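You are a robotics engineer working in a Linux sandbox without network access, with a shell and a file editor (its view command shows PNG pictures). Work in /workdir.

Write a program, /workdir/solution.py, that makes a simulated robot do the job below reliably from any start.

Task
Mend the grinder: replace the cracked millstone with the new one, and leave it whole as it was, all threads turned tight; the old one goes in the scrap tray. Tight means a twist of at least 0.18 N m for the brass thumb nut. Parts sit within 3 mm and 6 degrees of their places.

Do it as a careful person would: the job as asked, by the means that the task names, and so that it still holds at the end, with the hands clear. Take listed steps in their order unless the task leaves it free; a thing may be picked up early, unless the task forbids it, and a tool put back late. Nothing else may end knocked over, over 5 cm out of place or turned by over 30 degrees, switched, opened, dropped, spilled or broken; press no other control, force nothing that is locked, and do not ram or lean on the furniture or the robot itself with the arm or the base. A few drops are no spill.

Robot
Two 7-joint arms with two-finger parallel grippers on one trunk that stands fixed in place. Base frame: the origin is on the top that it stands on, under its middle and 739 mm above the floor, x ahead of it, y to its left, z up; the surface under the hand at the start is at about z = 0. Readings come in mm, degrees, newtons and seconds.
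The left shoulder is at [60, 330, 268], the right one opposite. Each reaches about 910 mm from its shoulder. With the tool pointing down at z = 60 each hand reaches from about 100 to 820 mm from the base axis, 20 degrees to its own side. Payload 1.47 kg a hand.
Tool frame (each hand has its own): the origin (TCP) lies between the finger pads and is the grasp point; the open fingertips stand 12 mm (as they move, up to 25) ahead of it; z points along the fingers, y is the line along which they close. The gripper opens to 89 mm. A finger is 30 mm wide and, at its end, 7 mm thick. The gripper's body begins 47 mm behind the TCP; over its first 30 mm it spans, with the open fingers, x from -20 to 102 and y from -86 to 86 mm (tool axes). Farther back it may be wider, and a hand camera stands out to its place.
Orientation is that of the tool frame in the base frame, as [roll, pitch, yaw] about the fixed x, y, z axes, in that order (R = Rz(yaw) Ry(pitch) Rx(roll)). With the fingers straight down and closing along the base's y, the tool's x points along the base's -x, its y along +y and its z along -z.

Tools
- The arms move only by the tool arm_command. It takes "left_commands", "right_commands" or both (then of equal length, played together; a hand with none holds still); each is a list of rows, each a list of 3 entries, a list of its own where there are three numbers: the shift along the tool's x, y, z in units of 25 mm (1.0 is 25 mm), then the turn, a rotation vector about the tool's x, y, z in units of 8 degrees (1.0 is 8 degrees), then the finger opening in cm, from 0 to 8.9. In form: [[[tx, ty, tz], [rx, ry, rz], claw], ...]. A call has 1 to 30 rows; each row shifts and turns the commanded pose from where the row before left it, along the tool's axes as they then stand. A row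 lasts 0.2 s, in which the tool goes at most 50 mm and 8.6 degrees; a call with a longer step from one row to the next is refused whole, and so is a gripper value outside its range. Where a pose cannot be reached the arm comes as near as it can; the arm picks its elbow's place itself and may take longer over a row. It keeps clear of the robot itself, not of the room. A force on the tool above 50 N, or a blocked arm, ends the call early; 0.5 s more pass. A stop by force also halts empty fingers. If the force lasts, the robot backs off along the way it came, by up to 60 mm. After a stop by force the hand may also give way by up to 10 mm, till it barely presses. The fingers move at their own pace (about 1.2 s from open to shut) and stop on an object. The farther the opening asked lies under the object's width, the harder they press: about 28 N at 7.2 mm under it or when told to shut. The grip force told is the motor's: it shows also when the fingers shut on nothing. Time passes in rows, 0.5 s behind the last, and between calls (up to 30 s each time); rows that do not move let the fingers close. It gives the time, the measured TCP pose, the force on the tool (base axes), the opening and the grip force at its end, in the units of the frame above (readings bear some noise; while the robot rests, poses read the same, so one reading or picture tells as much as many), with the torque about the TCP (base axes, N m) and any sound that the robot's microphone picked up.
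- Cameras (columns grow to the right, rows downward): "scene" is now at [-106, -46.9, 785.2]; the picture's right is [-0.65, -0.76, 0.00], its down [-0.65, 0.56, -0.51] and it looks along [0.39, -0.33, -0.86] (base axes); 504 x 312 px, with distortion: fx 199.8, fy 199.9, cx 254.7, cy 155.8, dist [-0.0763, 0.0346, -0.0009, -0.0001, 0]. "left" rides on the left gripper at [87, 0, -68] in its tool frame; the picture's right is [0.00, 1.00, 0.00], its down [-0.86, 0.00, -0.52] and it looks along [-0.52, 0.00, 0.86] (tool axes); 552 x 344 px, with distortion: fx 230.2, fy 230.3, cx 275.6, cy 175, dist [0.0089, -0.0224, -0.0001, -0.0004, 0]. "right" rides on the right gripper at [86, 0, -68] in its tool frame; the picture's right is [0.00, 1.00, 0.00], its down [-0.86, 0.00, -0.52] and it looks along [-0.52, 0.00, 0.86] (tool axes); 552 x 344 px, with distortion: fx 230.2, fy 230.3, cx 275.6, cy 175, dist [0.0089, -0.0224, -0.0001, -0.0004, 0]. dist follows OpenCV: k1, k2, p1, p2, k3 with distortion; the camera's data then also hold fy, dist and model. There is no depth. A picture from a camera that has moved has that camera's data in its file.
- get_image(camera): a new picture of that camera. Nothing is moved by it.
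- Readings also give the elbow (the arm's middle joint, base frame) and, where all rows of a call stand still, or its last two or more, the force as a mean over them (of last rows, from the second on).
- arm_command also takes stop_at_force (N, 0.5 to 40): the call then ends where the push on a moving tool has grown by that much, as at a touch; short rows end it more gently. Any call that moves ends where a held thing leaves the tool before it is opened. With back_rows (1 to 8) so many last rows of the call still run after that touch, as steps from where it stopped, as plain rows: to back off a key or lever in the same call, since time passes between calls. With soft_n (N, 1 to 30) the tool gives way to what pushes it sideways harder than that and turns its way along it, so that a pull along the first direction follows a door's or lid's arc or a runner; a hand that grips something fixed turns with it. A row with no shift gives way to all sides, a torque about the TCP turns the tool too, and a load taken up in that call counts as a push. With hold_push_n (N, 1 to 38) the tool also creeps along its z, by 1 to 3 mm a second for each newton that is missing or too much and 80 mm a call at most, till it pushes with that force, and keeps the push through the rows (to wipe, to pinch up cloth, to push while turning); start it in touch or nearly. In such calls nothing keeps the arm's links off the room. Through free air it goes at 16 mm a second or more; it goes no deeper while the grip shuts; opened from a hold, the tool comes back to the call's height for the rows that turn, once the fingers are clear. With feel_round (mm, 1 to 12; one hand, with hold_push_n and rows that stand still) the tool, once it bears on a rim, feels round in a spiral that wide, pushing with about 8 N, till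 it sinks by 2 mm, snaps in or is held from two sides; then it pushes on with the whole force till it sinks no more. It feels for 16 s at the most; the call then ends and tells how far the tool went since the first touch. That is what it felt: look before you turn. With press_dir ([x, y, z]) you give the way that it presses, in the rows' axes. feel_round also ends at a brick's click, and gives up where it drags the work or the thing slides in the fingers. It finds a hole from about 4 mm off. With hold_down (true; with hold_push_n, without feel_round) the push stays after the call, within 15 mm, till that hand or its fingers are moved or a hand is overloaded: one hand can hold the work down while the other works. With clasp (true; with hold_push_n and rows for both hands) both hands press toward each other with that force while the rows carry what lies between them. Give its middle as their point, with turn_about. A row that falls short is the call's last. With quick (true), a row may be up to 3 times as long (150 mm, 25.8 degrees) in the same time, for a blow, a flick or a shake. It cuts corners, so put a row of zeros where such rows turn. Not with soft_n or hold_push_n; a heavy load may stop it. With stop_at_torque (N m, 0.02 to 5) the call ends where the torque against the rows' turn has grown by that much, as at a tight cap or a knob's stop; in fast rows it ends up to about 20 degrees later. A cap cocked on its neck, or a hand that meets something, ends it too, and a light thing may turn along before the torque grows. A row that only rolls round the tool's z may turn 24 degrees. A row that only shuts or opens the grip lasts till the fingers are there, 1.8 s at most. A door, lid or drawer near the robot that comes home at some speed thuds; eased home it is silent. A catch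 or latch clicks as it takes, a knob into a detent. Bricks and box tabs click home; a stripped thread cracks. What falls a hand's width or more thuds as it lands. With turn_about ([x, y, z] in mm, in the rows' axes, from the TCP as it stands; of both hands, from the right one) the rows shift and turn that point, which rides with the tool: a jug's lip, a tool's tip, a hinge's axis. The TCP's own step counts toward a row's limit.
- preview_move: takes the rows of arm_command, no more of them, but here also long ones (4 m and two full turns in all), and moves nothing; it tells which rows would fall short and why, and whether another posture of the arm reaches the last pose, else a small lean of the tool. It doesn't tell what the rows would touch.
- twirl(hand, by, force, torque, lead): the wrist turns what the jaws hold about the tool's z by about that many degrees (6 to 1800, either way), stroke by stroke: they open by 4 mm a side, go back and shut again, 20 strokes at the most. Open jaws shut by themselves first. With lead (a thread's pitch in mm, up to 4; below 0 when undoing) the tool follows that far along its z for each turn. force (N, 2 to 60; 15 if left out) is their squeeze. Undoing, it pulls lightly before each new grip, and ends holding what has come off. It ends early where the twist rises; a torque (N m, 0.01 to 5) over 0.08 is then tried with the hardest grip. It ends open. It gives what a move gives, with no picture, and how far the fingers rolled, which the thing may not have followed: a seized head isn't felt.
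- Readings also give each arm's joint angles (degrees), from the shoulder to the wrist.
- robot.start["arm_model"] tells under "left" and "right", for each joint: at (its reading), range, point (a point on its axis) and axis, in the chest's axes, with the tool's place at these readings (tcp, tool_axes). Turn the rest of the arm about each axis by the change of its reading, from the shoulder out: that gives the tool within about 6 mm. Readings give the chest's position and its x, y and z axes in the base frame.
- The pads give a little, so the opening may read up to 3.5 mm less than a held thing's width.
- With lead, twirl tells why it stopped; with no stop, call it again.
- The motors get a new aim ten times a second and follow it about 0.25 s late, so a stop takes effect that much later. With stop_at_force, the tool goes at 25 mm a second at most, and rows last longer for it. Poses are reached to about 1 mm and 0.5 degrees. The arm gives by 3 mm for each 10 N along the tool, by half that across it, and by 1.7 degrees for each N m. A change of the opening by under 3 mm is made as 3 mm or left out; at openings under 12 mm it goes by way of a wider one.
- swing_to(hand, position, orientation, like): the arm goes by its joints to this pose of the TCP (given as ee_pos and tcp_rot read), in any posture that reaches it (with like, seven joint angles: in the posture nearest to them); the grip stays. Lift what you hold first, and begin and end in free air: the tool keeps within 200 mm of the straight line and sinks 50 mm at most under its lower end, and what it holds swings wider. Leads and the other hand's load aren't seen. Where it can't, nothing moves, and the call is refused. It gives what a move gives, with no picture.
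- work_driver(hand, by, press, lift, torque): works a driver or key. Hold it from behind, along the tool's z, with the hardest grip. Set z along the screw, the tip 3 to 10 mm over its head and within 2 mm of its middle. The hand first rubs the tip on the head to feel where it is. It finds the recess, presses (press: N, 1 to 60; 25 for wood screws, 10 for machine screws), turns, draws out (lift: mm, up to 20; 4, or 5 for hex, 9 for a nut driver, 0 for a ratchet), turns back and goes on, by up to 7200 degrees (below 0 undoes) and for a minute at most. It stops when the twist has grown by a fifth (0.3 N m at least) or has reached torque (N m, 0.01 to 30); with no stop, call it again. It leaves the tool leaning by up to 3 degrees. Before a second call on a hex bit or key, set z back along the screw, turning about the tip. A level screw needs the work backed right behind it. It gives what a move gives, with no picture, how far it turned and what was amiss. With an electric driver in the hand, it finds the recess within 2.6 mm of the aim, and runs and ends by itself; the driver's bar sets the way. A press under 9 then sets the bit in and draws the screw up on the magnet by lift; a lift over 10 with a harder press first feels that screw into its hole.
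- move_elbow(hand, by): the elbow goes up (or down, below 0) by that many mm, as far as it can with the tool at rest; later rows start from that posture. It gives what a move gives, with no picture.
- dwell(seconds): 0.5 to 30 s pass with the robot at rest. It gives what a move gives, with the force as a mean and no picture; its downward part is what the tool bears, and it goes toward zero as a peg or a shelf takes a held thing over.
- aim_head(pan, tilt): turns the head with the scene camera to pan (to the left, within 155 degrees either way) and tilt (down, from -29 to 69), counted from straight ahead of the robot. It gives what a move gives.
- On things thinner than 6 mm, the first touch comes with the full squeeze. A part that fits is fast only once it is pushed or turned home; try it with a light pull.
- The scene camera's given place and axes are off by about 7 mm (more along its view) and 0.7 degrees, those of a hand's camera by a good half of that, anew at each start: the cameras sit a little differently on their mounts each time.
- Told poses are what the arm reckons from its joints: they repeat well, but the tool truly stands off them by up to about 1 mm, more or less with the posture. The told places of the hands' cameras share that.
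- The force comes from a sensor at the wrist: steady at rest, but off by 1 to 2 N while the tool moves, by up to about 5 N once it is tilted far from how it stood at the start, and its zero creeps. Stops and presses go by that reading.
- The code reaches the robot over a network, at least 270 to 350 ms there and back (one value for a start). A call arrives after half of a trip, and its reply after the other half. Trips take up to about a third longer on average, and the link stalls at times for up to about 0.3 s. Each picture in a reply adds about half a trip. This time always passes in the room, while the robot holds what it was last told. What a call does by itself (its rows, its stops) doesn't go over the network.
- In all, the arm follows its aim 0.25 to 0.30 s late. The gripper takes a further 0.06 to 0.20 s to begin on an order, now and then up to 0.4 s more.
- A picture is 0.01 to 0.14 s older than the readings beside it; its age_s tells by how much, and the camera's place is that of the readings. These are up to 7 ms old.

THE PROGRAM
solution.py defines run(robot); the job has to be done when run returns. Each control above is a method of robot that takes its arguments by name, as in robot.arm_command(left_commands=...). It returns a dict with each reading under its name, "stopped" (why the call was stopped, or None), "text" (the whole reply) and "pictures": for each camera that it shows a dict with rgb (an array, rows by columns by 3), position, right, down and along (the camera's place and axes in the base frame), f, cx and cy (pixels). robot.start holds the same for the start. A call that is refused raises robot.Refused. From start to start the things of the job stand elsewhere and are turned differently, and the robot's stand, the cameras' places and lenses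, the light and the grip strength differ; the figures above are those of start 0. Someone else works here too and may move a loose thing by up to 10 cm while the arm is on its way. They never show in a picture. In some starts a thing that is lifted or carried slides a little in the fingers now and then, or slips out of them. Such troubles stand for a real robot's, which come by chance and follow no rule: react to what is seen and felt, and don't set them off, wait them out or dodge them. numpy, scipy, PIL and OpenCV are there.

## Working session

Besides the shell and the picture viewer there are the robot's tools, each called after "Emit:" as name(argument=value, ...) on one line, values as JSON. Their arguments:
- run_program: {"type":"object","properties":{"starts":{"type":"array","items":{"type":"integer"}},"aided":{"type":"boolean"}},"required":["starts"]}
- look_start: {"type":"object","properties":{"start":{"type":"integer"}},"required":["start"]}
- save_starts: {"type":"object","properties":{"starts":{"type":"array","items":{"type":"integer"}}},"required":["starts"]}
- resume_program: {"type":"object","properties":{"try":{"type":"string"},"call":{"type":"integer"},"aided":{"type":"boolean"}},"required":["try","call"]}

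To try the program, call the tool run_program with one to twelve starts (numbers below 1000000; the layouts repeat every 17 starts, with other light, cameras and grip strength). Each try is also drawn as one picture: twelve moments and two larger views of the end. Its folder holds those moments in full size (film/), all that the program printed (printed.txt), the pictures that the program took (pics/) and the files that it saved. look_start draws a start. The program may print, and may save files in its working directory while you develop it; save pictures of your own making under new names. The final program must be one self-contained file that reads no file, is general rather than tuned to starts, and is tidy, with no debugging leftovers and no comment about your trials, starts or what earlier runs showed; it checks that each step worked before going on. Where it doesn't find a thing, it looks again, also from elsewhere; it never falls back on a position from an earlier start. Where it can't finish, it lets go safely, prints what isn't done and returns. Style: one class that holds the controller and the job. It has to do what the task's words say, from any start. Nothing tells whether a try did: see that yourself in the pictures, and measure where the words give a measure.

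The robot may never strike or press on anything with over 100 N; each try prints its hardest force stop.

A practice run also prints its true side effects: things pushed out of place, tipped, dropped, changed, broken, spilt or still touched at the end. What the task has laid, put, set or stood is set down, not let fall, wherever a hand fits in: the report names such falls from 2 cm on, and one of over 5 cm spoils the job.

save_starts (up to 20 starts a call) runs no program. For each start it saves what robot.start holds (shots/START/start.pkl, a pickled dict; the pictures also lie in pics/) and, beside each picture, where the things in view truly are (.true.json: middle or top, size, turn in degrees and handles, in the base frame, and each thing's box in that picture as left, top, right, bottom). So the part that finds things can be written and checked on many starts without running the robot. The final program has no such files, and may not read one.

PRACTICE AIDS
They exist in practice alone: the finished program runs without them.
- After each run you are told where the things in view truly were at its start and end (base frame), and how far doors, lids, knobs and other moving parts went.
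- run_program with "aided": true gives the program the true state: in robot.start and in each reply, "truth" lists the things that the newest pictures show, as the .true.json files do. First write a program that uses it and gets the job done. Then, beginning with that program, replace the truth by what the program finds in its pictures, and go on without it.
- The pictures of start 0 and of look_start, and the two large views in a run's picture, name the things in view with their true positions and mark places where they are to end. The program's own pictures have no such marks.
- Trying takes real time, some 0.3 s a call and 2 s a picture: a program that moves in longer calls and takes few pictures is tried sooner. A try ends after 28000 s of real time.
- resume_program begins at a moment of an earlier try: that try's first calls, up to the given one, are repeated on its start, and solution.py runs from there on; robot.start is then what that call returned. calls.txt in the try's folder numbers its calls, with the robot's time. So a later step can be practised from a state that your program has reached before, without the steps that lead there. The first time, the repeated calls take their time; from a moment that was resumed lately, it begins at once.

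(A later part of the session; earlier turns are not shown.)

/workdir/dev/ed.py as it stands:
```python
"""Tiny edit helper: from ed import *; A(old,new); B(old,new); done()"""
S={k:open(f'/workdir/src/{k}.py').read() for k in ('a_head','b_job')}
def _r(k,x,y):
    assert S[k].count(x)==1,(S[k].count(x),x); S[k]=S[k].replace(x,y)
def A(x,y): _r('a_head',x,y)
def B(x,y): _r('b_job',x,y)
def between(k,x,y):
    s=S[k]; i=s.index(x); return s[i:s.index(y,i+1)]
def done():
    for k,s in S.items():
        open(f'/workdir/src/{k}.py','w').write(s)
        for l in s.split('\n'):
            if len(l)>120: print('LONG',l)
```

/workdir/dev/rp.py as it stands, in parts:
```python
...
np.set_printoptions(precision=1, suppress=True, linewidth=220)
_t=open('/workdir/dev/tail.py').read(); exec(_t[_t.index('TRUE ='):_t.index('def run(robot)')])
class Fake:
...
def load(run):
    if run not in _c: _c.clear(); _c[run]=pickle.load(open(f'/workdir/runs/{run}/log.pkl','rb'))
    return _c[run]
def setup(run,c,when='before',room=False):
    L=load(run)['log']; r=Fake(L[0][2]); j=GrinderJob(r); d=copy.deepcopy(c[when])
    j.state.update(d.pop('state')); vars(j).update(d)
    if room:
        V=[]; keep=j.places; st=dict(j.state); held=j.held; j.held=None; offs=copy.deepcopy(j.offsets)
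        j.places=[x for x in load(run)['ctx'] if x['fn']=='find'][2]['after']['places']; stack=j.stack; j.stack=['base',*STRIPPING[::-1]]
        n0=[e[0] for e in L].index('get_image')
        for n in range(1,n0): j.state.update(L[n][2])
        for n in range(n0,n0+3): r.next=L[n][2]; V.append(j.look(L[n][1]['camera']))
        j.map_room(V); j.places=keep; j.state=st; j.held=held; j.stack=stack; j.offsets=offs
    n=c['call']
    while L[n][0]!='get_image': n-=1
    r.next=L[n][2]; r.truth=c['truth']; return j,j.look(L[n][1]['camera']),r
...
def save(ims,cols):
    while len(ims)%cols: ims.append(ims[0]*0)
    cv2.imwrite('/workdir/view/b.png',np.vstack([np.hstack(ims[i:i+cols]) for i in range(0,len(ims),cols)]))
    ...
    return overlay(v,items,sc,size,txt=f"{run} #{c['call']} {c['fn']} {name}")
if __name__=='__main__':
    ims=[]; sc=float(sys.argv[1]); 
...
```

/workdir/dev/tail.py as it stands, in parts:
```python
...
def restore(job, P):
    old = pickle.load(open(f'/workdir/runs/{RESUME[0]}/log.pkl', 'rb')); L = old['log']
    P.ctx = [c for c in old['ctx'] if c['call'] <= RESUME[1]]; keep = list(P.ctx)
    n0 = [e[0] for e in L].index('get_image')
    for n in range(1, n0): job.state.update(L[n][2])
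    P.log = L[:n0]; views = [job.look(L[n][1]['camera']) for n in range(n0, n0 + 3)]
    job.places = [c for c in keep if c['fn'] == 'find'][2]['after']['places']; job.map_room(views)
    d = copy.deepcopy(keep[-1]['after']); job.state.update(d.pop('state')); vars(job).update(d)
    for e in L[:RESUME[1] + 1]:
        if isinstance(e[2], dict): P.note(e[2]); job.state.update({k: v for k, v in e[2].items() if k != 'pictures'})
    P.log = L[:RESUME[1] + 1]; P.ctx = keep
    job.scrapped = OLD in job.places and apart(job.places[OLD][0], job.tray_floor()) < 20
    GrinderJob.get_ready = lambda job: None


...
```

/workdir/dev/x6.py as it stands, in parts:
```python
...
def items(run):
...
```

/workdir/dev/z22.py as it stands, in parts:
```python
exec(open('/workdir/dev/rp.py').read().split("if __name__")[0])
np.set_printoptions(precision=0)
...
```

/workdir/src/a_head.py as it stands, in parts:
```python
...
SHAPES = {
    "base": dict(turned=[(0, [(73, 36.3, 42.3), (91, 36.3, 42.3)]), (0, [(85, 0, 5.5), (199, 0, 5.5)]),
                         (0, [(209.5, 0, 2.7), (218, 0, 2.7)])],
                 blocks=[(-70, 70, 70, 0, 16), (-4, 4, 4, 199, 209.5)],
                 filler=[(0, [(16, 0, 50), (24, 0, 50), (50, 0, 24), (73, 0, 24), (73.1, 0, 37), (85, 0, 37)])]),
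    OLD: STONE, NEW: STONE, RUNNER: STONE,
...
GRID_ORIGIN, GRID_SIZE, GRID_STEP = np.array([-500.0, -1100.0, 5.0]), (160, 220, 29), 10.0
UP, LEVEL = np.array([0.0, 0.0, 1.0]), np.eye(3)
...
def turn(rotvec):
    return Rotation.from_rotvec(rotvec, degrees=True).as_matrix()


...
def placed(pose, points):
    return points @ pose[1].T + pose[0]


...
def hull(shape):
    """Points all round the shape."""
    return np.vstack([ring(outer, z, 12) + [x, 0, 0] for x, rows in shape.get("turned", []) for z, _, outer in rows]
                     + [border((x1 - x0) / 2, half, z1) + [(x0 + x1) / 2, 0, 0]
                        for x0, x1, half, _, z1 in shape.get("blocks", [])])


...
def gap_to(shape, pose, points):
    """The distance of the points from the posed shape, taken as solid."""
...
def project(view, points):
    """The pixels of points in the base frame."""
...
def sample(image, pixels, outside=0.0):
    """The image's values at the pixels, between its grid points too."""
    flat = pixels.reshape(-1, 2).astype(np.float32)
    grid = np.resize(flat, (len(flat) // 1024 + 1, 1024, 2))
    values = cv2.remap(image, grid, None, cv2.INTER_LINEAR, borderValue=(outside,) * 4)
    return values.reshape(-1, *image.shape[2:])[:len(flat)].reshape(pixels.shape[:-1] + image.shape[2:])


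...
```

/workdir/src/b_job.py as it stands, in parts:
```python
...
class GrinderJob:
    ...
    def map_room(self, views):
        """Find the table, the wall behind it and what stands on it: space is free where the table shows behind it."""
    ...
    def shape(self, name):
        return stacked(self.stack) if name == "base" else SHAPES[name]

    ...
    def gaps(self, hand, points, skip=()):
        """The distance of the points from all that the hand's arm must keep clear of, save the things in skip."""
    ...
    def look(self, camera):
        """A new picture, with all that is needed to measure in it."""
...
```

Emit:
run_program(starts=[424,441,458,437,454,426,433,450], aided=true)

```text
start 424: the program ran to its end; ended at 40 s after 15 calls; force stops 0; side effects: none; picture: runs/044_start424/film.png
truly, at the start (base frame, mm): new millstone middle [202.0, 16.0, 9.0], turned -159.0 degrees; grey runner stone middle [155.0, 170.0, 112.0], turned -90.0 degrees; stone cover middle [155.0, 170.0, 116.0], turned -90.0 degrees; grinder hopper middle [155.0, 170.0, 163.0], turned -90.0 degrees; grinder crank middle [155.0, 132.0, 219.0], turned -90.0 degrees; brass thumb nut middle [155.0, 170.0, 219.0], turned -90.0 degrees; scrap top [80.0, -170.0, 4.0], turned -85.0 degrees; grinder base middle [155.0, 170.0, 109.0], turned -90.0 degrees; grinder leaflet middle [500.0, -70.0, 133.0], turned -98.0 degrees
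truly, at the end (base frame, mm): new millstone middle [202.0, 16.0, 9.0], turned -159.0 degrees; grey runner stone middle [155.0, 170.0, 112.0], turned -90.0 degrees; stone cover middle [155.0, 170.0, 116.0], turned -90.0 degrees; grinder hopper middle [155.0, 170.0, 163.0], turned -90.0 degrees; grinder crank middle [155.0, 132.0, 219.0], turned -90.0 degrees; brass thumb nut middle [155.0, 170.0, 219.0], turned -90.0 degrees; scrap top [80.0, -170.0, 4.0], turned -85.0 degrees
6v 1016/28 l12 3v 1397/138 --99 views 6 wall 1 678 678 calls 16 time 40.2 cpu 13 tight True

start 441: the program ran to its end; ended at 38 s after 14 calls; force stops 0; side effects: none; picture: runs/044_start441/film.png
truly, at the start (base frame, mm): new millstone middle [202.0, 16.0, 9.0], turned -159.0 degrees; grey runner stone middle [155.0, 170.0, 112.0], turned -90.0 degrees; stone cover middle [155.0, 170.0, 116.0], turned -90.0 degrees; grinder hopper middle [155.0, 170.0, 163.0], turned -90.0 degrees; grinder crank middle [155.0, 132.0, 219.0], turned -90.0 degrees; brass thumb nut middle [155.0, 170.0, 219.0], turned -90.0 degrees; scrap top [80.0, -170.0, 4.0], turned -85.0 degrees; grinder leaflet middle [500.0, -70.0, 133.0], turned -98.0 degrees
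truly, at the end (base frame, mm): new millstone middle [202.0, 16.0, 9.0], turned -159.0 degrees; grey runner stone middle [155.0, 170.0, 112.0], turned -90.0 degrees; stone cover middle [155.0, 170.0, 116.0], turned -90.0 degrees; grinder hopper middle [155.0, 170.0, 163.0], turned -90.0 degrees; grinder crank middle [155.0, 132.0, 219.0], turned -90.0 degrees; brass thumb nut middle [155.0, 170.0, 219.0], turned -90.0 degrees; scrap top [80.0, -170.0, 4.0], turned -85.0 degrees
6v 1102/97 l11 3v 1520/259 l11 views 6 wall 0 680 680 calls 15 time 37.5 cpu 12 tight True

start 458: the program ran to its end; ended at 38 s after 14 calls; force stops 0; side effects: none; picture: runs/044_start458/film.png
truly, at the start (base frame, mm): new millstone middle [202.0, 16.0, 9.0], turned -159.0 degrees; stone cover middle [155.0, 170.0, 116.0], turned -90.0 degrees; grinder hopper middle [155.0, 170.0, 163.0], turned -90.0 degrees; grinder crank middle [155.0, 132.0, 219.0], turned -90.0 degrees; brass thumb nut middle [155.0, 170.0, 219.0], turned -90.0 degrees; scrap top [80.0, -170.0, 4.0], turned -85.0 degrees; grinder leaflet middle [500.0, -70.0, 133.0], turned -98.0 degrees; grinder base middle [155.0, 170.0, 109.0], turned -90.0 degrees
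truly, at the end (base frame, mm): new millstone middle [202.0, 16.0, 9.0], turned -159.0 degrees; grey runner stone middle [155.0, 170.0, 112.0], turned -90.0 degrees; stone cover middle [155.0, 170.0, 116.0], turned -90.0 degrees; grinder hopper middle [155.0, 170.0, 163.0], turned -90.0 degrees; grinder crank middle [155.0, 132.0, 219.0], turned -90.0 degrees; brass thumb nut middle [155.0, 170.0, 219.0], turned -90.0 degrees; scrap top [80.0, -170.0, 4.0], turned -85.0 degrees
6v 1085/84 l17 3v 1408/189 l17 views 6 wall 0 680 680 calls 15 time 38.0 cpu 13 tight True

start 437: the program ran to its end; ended at 41 s after 15 calls; force stops 0; side effects: none; picture: runs/044_start437/film.png
truly, at the start (base frame, mm): new millstone middle [147.0, 29.0, 9.0], turned 1.0 degrees; grey runner stone middle [155.0, 170.0, 112.0], turned -90.0 degrees; stone cover middle [155.0, 170.0, 116.0], turned -90.0 degrees; grinder hopper middle [155.0, 170.0, 163.0], turned -90.0 degrees; grinder crank middle [155.0, 132.0, 219.0], turned -90.0 degrees; brass thumb nut middle [155.0, 170.0, 219.0], turned -90.0 degrees; scrap top [8.0, -147.0, 4.0], turned -108.0 degrees; grinder leaflet middle [515.0, -77.0, 133.0], turned -91.0 degrees; grinder base middle [155.0, 170.0, 109.0], turned -90.0 degrees
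truly, at the end (base frame, mm): new millstone middle [147.0, 29.0, 9.0], turned 1.0 degrees; grey runner stone middle [155.0, 170.0, 112.0], turned -90.0 degrees; stone cover middle [155.0, 170.0, 116.0], turned -90.0 degrees; grinder hopper middle [155.0, 170.0, 163.0], turned -90.0 degrees; grinder crank middle [155.0, 132.0, 219.0], turned -90.0 degrees; brass thumb nut middle [155.0, 170.0, 219.0], turned -90.0 degrees; scrap top [8.0, -147.0, 4.0], turned -108.0 degrees
6v 1078/84 l14 3v 1412/249 l14 views 6 wall 0 680 680 calls 16 time 41.0 cpu 13 tight True

start 454: the program ran to its end; ended at 40 s after 15 calls; force stops 0; side effects: none; picture: runs/044_start454/film.png
truly, at the start (base frame, mm): new millstone middle [147.0, 29.0, 9.0], turned 1.0 degrees; grey runner stone middle [155.0, 170.0, 112.0], turned -90.0 degrees; stone cover middle [155.0, 170.0, 116.0], turned -90.0 degrees; grinder hopper middle [155.0, 170.0, 163.0], turned -90.0 degrees; grinder crank middle [155.0, 132.0, 219.0], turned -90.0 degrees; brass thumb nut middle [155.0, 170.0, 219.0], turned -90.0 degrees; scrap top [8.0, -147.0, 4.0], turned -108.0 degrees; grinder leaflet middle [515.0, -77.0, 133.0], turned -91.0 degrees; grinder base middle [155.0, 170.0, 109.0], turned -90.0 degrees
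truly, at the end (base frame, mm): new millstone middle [147.0, 29.0, 9.0], turned 1.0 degrees; grey runner stone middle [155.0, 170.0, 112.0], turned -90.0 degrees; stone cover middle [155.0, 170.0, 116.0], turned -90.0 degrees; grinder hopper middle [155.0, 170.0, 163.0], turned -90.0 degrees; grinder crank middle [155.0, 132.0, 219.0], turned -90.0 degrees; brass thumb nut middle [155.0, 170.0, 219.0], turned -90.0 degrees; scrap top [8.0, -147.0, 4.0], turned -108.0 degrees
6v 1056/60 l16 3v 1447/239 l16 views 6 wall 1 686 685 calls 16 time 39.4 cpu 13 tight True

start 426: the program ran to its end; ended at 39 s after 14 calls; force stops 0; side effects: none; picture: runs/044_start426/film.png
truly, at the start (base frame, mm): new millstone middle [279.0, -9.0, 9.0], turned -13.0 degrees; grey runner stone middle [205.0, 120.0, 112.0], turned -90.0 degrees; stone cover middle [205.0, 120.0, 116.0], turned -90.0 degrees; grinder hopper middle [205.0, 120.0, 163.0], turned -90.0 degrees; grinder crank middle [205.0, 82.0, 219.0], turned -90.0 degrees; brass thumb nut middle [205.0, 120.0, 219.0], turned -90.0 degrees; scrap top [186.0, -175.0, 4.0], turned -106.0 degrees; grinder leaflet middle [545.0, -140.0, 133.0], turned -102.0 degrees; grinder base middle [205.0, 120.0, 109.0], turned -90.0 degrees
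truly, at the end (base frame, mm): new millstone middle [279.0, -9.0, 9.0], turned -13.0 degrees; grey runner stone middle [205.0, 120.0, 112.0], turned -90.0 degrees; stone cover middle [205.0, 120.0, 116.0], turned -90.0 degrees; grinder hopper middle [205.0, 120.0, 163.0], turned -90.0 degrees; grinder crank middle [205.0, 82.0, 219.0], turned -90.0 degrees; brass thumb nut middle [205.0, 120.0, 219.0], turned -90.0 degrees; scrap top [186.0, -175.0, 4.0], turned -106.0 degrees
6v 1108/73 l19 3v 1549/258 l19 views 6 wall 0 730 730 calls 15 time 39.4 cpu 12 tight True

start 433: the program ran to its end; ended at 40 s after 14 calls; force stops 0; side effects: none; picture: runs/044_start433/film.png
truly, at the start (base frame, mm): new millstone middle [424.0, 77.0, 9.0], turned 84.0 degrees; grey runner stone middle [265.0, 131.0, 112.0], turned 45.0 degrees; stone cover middle [265.0, 131.0, 116.0], turned 45.0 degrees; grinder hopper middle [265.0, 131.0, 163.0], turned 45.0 degrees; grinder crank middle [292.0, 157.0, 219.0], turned 45.0 degrees; brass thumb nut middle [265.0, 131.0, 219.0], turned 45.0 degrees; scrap top [528.0, 283.0, 4.0], turned 66.0 degrees; grinder leaflet middle [350.0, 543.0, 133.0], turned 60.0 degrees
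truly, at the end (base frame, mm): new millstone middle [424.0, 77.0, 9.0], turned 84.0 degrees; grey runner stone middle [265.0, 131.0, 112.0], turned 45.0 degrees; stone cover middle [265.0, 131.0, 116.0], turned 45.0 degrees; grinder hopper middle [265.0, 131.0, 163.0], turned 45.0 degrees; grinder crank middle [292.0, 157.0, 219.0], turned 45.0 degrees; brass thumb nut middle [265.0, 131.0, 219.0], turned 45.0 degrees; scrap top [528.0, 283.0, 4.0], turned 66.0 degrees
6v 980/292 l19 3v 1197/437 l19 views 6 wall 135 431 431 calls 15 time 39.6 cpu 13 tight True

start 450: the program ran to its end; ended at 40 s after 15 calls; force stops 0; side effects: none; picture: runs/044_start450/film.png
truly, at the start (base frame, mm): new millstone middle [424.0, 77.0, 9.0], turned 84.0 degrees; grey runner stone middle [265.0, 131.0, 112.0], turned 45.0 degrees; stone cover middle [265.0, 131.0, 116.0], turned 45.0 degrees; grinder hopper middle [265.0, 131.0, 163.0], turned 45.0 degrees; grinder crank middle [292.0, 157.0, 219.0], turned 45.0 degrees; brass thumb nut middle [265.0, 131.0, 219.0], turned 45.0 degrees; scrap top [528.0, 283.0, 4.0], turned 66.0 degrees; grinder leaflet middle [350.0, 543.0, 133.0], turned 60.0 degrees; grinder base middle [265.0, 131.0, 109.0], turned 45.0 degrees
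truly, at the end (base frame, mm): new millstone middle [424.0, 77.0, 9.0], turned 84.0 degrees; grey runner stone middle [265.0, 131.0, 112.0], turned 45.0 degrees; stone cover middle [265.0, 131.0, 116.0], turned 45.0 degrees; grinder hopper middle [265.0, 131.0, 163.0], turned 45.0 degrees; grinder crank middle [292.0, 157.0, 219.0], turned 45.0 degrees; brass thumb nut middle [265.0, 131.0, 219.0], turned 45.0 degrees; scrap top [528.0, 283.0, 4.0], turned 66.0 degrees
6v 980/281 l19 3v 1232/456 l19 views 6 wall 135 431 431 calls 16 time 39.4 cpu 13 tight True
```

```bash
cd /workdir && export OMP_NUM_THREADS=1 OPENBLAS_NUM_THREADS=1 && python - <<'E'
s=open('dev/rp.py').read()
s=s.replace("""        n0=[e[0] for e in L].index('get_image')
        for n in range(1,n0): j.state.update(L[n][2])
        for n in range(n0,n0+3): r.next=L[n][2]; V.append(j.look(L[n][1]['camera']))
""","""        S=[n for n,e in enumerate(L) if e[0]=='get_image' and e[1]['camera']=='scene'][:2]
        for n in range(1,S[-1]+1):
            if isinstance(L[n][2],dict): j.state.update(L[n][2])
            if any(0<=s-n<3 for s in S): r.next=L[n][2]; V.append(j.look(L[n][1]['camera']))
""")
open('dev/rp.py','w').write(s)
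s=open('dev/tail.py').read()
s=s.replace("""    n0 = [e[0] for e in L].index('get_image')
    for n in range(1, n0): job.state.update(L[n][2])
    P.log = L[:n0]; views = [job.look(L[n][1]['camera']) for n in range(n0, n0 + 3)]
""","""    S = [n for n, e in enumerate(L) if e[0] == 'get_image' and e[1]['camera'] == 'scene'][:2]; views = []
    for n in range(1, S[-1] + 1):
        if isinstance(L[n][2], dict): job.state.update(L[n][2])
        if any(0 <= s - n < 3 for s in S): P.log = L[:n]; views.append(job.look(L[n][1]['camera']))
""")
open('dev/tail.py','w').write(s)
E
cat > dev/room2.py <<'E'
exec(open('/workdir/dev/rp.py').read().split("if __name__")[0])
import glob
ims=[]
for d in sorted(glob.glob('/workdir/runs/'+sys.argv[1]+'_*')):
    run=d.split('/')[-1]; D=load(run); c=[x for x in D['ctx'] if x['fn']=='find'][2]
    j,v,r=setup(run,c,'after',room=True); t=c['truth'].get('grinder leaflet')
    H=np.minimum((j.room.gaps<0).sum(-1)*9,255).astype(np.uint8); im=cv2.applyColorMap(H,cv2.COLORMAP_HOT); im[(j.room.margin>0)&(H==0)]=(90,90,90); im[(j.room.margin<=0)&(H==0)]=(60,30,0)
    im=cv2.resize(im,None,fx=2,fy=2,interpolation=cv2.INTER_NEAREST)
    if t:
        sx,sy=t['size'][:2]; P=np.array([[a*sx/2,b*sy/2,0] for a,b in((1,1),(1,-1),(-1,-1),(-1,1))])@turn(t['yaw']*UP).T+t['centre']
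        cv2.polylines(im,[(((P-GRID_ORIGIN)/GRID_STEP*2+1)[:,1::-1]).astype(np.int32)],True,(0,255,0),1)
    im=np.ascontiguousarray(im[::-1,::-1][30:290,60:380]); cv2.putText(im,run[-3:],(4,14),0,0.5,(0,255,255),1); ims.append(im)
print(t); save(ims,4)
E
python dev/room2.py 044
```

```text
{'name': 'grinder leaflet', 'centre': [500.0, -70.0, 133.0], 'size': [420.0, 193.0, 265.0], 'yaw': -98.0, 'tilt': 0, 'foot_top_z': [0.0, 265.0]}
```

View /workdir/view/b.png

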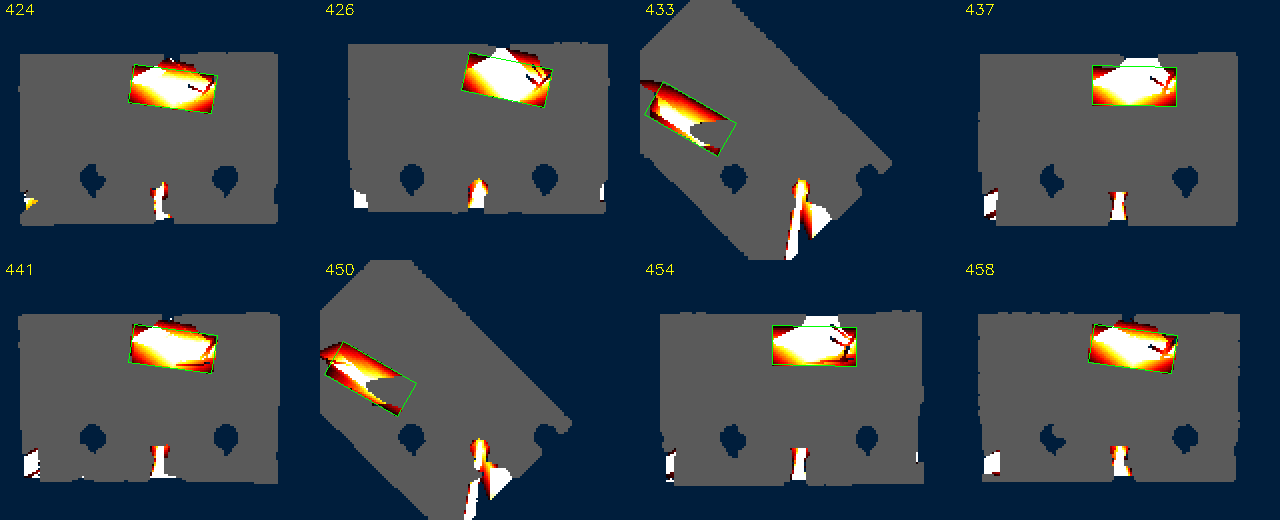

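```bash
cd /workdir && export OMP_NUM_THREADS=1 OPENBLAS_NUM_THREADS=1 && cat > dev/z23.py <<'E'
exec(open('/workdir/dev/rp.py').read().split("if __name__")[0])
for run in sys.argv[1:]:
    D=load(run); c=[x for x in D['ctx'] if x['fn']=='find'][2]
    j,v,r=setup(run,c,'after',room=True); t=c['truth']['grinder leaflet']; V=j.room.views
    P=np.array([[a,b,0] for a in np.arange(-195,196,10) for b in np.arange(-80,81,10)])@turn(t['yaw']*UP).T+np.r_[t['centre'][:2],5]
    out=[]
    for v in V:
        table=cv2.morphologyEx((v.tints['table']>0.5).astype(np.uint8),cv2.MORPH_OPEN,np.ones((4,4))); a=(sample(table,project(v,P))>0).mean()
        for name,pose in j.places.items():
            points=placed(pose,hull(j.shape(name)))
            if ((points-v.eye[0])@v.eye[1][:,2]).min()>50:
                patch=cv2.convexHull(project(v,np.vstack([points,points*[1,1,0]])).astype(np.int32)); cv2.fillConvexPoly(table,patch,1); cv2.polylines(table,[patch],True,1,9)
        out.append(f'{a:.2f}/{(sample(table,project(v,P))>0).mean():.2f}')
    print(run,'share of footprint freed by tint / with patches:',*out)
E
python dev/z23.py 044_start433 044_start450 044_start424 044_start426
```

```text
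044_start433 share of footprint freed by tint / with patches: 0.00/0.00 0.00/0.00 0.00/0.00 0.00/0.00 0.03/0.30 0.00/0.00
044_start450 share of footprint freed by tint / with patches: 0.00/0.00 0.00/0.00 0.00/0.00 0.00/0.00 0.04/0.34 0.00/0.00
044_start424 share of footprint freed by tint / with patches: 0.00/0.00 0.00/0.00 0.00/0.00 0.00/0.00 0.00/0.00 0.00/0.00
044_start426 share of footprint freed by tint / with patches: 0.00/0.00 0.00/0.00 0.00/0.00 0.00/0.00 0.01/0.01 0.00/0.00
```

```bash
cd /workdir && export OMP_NUM_THREADS=1 OPENBLAS_NUM_THREADS=1 && PYTHONPATH=dev python - <<'E'
from ed import *
B(between('b_job','''        """Find the table, the wall behind it and what stands on it''','''        labels, _ = ndimage.label'''),'''        """Find the table, the wall behind it and what else stands on it.

        Space is free where the table shows behind it. The job's things are left out, with what they hide close by.
        """
        cells = GRID_ORIGIN + GRID_STEP * np.moveaxis(np.indices(GRID_SIZE), 0, -1)
        ground, free = cells[:, :, 0] * [1, 1, 0], np.zeros(GRID_SIZE, bool)
        for name, pose in self.places.items():
            free[gap_to(SHAPES[name], pose, ground) < SHADOW] = True
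        for view in views:
            table = cv2.morphologyEx((view.tints["table"] > 0.5).astype(np.uint8), cv2.MORPH_OPEN, np.ones((4, 4)))
            free |= sample(table, project(view, cells)) > 0
''')
A('''UP, LEVEL = ''','''SHADOW = 50
UP, LEVEL = ''')
done()
E
cat > dev/z24.py <<'E'
exec(open('/workdir/dev/rp.py').read().split("if __name__")[0])
import glob
for d in sorted(sum([glob.glob('/workdir/runs/'+a+'*') for a in sys.argv[1:]],[])):
    run=d.split('/')[-1]; D=load(run); c=[x for x in D['ctx'] if x['fn']=='find'][2]
    j,v,r=setup(run,c,'after',room=True); t=c['truth'].get('grinder leaflet'); V=j.room.views; out=[]
    if not t: continue
    G=j.room.ground; q=(G-t['centre'])@turn(t['yaw']*UP); dl=np.hypot(np.maximum(abs(q[...,0])-210,0),np.maximum(abs(q[...,1])-96,0))
    for SHADOW in (10,30,50):
        j.map_room(V); F=(j.room.gaps[...,0]<0)&(dl>70)&(np.hypot(G[...,0],G[...,1])>60)&(G[...,0]>0)
        near=np.min([gap_to(SHAPES[n],p,G) for n,p in j.places.items()],0)
        out.append(f'{(F&(near<150)).sum()}')
    inner=(abs(q[...,0])<195)&(abs(q[...,1])<80)
    print(run[-3:],len(V),'phantoms',*out,'leaflet: nearest thing',round(near[dl==0].min()),'worst gap',j.room.gaps[...,0][inner].max().round(),'free share',(j.room.gaps[...,0][inner]>0).mean().round(2))
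E
python dev/z24.py 044 038 039
```

```text
306 3 phantoms 0 0 0 leaflet: nearest thing 113 worst gap -5.0 free share 0.0
307 3 phantoms 1 1 1 leaflet: nearest thing 161 worst gap -5.0 free share 0.0
309 3 phantoms 0 0 0 leaflet: nearest thing 71 worst gap -5.0 free share 0.0
310 3 phantoms 0 0 0 leaflet: nearest thing 97 worst gap -5.0 free share 0.0
315 3 phantoms 0 0 0 leaflet: nearest thing 24 worst gap -5.0 free share 0.0
318 3 phantoms 0 0 0 leaflet: nearest thing 205 worst gap 5.0 free share 0.0
319 3 phantoms 0 0 0 leaflet: nearest thing 150 worst gap 5.0 free share 0.0
320 3 phantoms 0 0 0 leaflet: nearest thing 94 worst gap -5.0 free share 0.0
322 3 phantoms 0 0 0 leaflet: nearest thing 187 worst gap -5.0 free share 0.0
327 3 phantoms 0 0 0 leaflet: nearest thing 102 worst gap -5.0 free share 0.0
329 3 phantoms 0 0 0 leaflet: nearest thing 87 worst gap -5.0 free share 0.0
331 3 phantoms 0 0 0 leaflet: nearest thing 108 worst gap 5.0 free share 0.0
334 3 phantoms 0 0 0 leaflet: nearest thing 86 worst gap 5.0 free share 0.0
335 3 phantoms 0 0 0 leaflet: nearest thing 204 worst gap -5.0 free share 0.0
346 3 phantoms 1 0 0 leaflet: nearest thing 87 worst gap -5.0 free share 0.0
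348 3 phantoms 0 0 0 leaflet: nearest thing 95 worst gap -5.0 free share 0.0
351 3 phantoms 0 0 0 leaflet: nearest thing 82 worst gap 5.0 free share 0.0
424 6 phantoms 0 0 0 leaflet: nearest thing 182 worst gap 5.0 free share 0.0
426 6 phantoms 0 0 0 leaflet: nearest thing 164 worst gap 5.0 free share 0.01
433 6 phantoms 0 0 0 leaflet: nearest thing 111 worst gap 15.0 free share 0.03
437 6 phantoms 0 0 0 leaflet: nearest thing 219 worst gap 5.0 free share 0.0
441 6 phantoms 0 0 0 leaflet: nearest thing 178 worst gap 5.0 free share 0.0
450 6 phantoms 0 0 0 leaflet: nearest thing 97 worst gap 15.0 free share 0.04
454 6 phantoms 0 0 0 leaflet: nearest thing 207 worst gap 5.0 free share 0.02
458 6 phantoms 0 0 0 leaflet: nearest thing 183 worst gap 5.0 free share 0.0
```

```bash
cd /workdir && grep -n "SHADOW" -B3 -A3 src/a_head.py src/b_job.py && cat dev/build.sh && wc -l src/*.py
```

```text
src/a_head.py-88-IDLE_HAND = np.array([(0, 0, -10, 100), (25, 0, -75, 130), (0, 0, -170, 90)])
src/a_head.py-89-HAND_CAMERA = (np.array([86.5, 0, -68]), Rotation.from_euler("zy", [90, -31], degrees=True).as_matrix())
src/a_head.py-90-GRID_ORIGIN, GRID_SIZE, GRID_STEP = np.array([-500.0, -1100.0, 5.0]), (160, 220, 29), 10.0
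src/a_head.py:91:SHADOW = 50
src/a_head.py-92-UP, LEVEL = np.array([0.0, 0.0, 1.0]), np.eye(3)
src/a_head.py-93-
src/a_head.py-94-
--
src/b_job.py-171-        cells = GRID_ORIGIN + GRID_STEP * np.moveaxis(np.indices(GRID_SIZE), 0, -1)
src/b_job.py-172-        ground, free = cells[:, :, 0] * [1, 1, 0], np.zeros(GRID_SIZE, bool)
src/b_job.py-173-        for name, pose in self.places.items():
src/b_job.py:174:            free[gap_to(SHAPES[name], pose, ground) < SHADOW] = True
src/b_job.py-175-        for view in views:
src/b_job.py-176-            table = cv2.morphologyEx((view.tints["table"] > 0.5).astype(np.uint8), cv2.MORPH_OPEN, np.ones((4, 4)))
src/b_job.py-177-            free |= sample(table, project(view, cells)) > 0
#!/bin/bash
# build.sh [dev [try call]]   (env HOOK=file appends a dev hook)
cd /workdir
cat src/a_head.py src/b_job.py > solution.py
if [ "$1" = dev ]; then cat dev/tail.py $HOOK >> solution.py; [ -n "$2" ] && sed -i "s/^RESUME = None/RESUME = ('$2', $3)/" solution.py; fi
python -c "import ast;ast.parse(open('solution.py').read())"
  673 src/a_head.py
 1057 src/b_job.py
 1730 total
```

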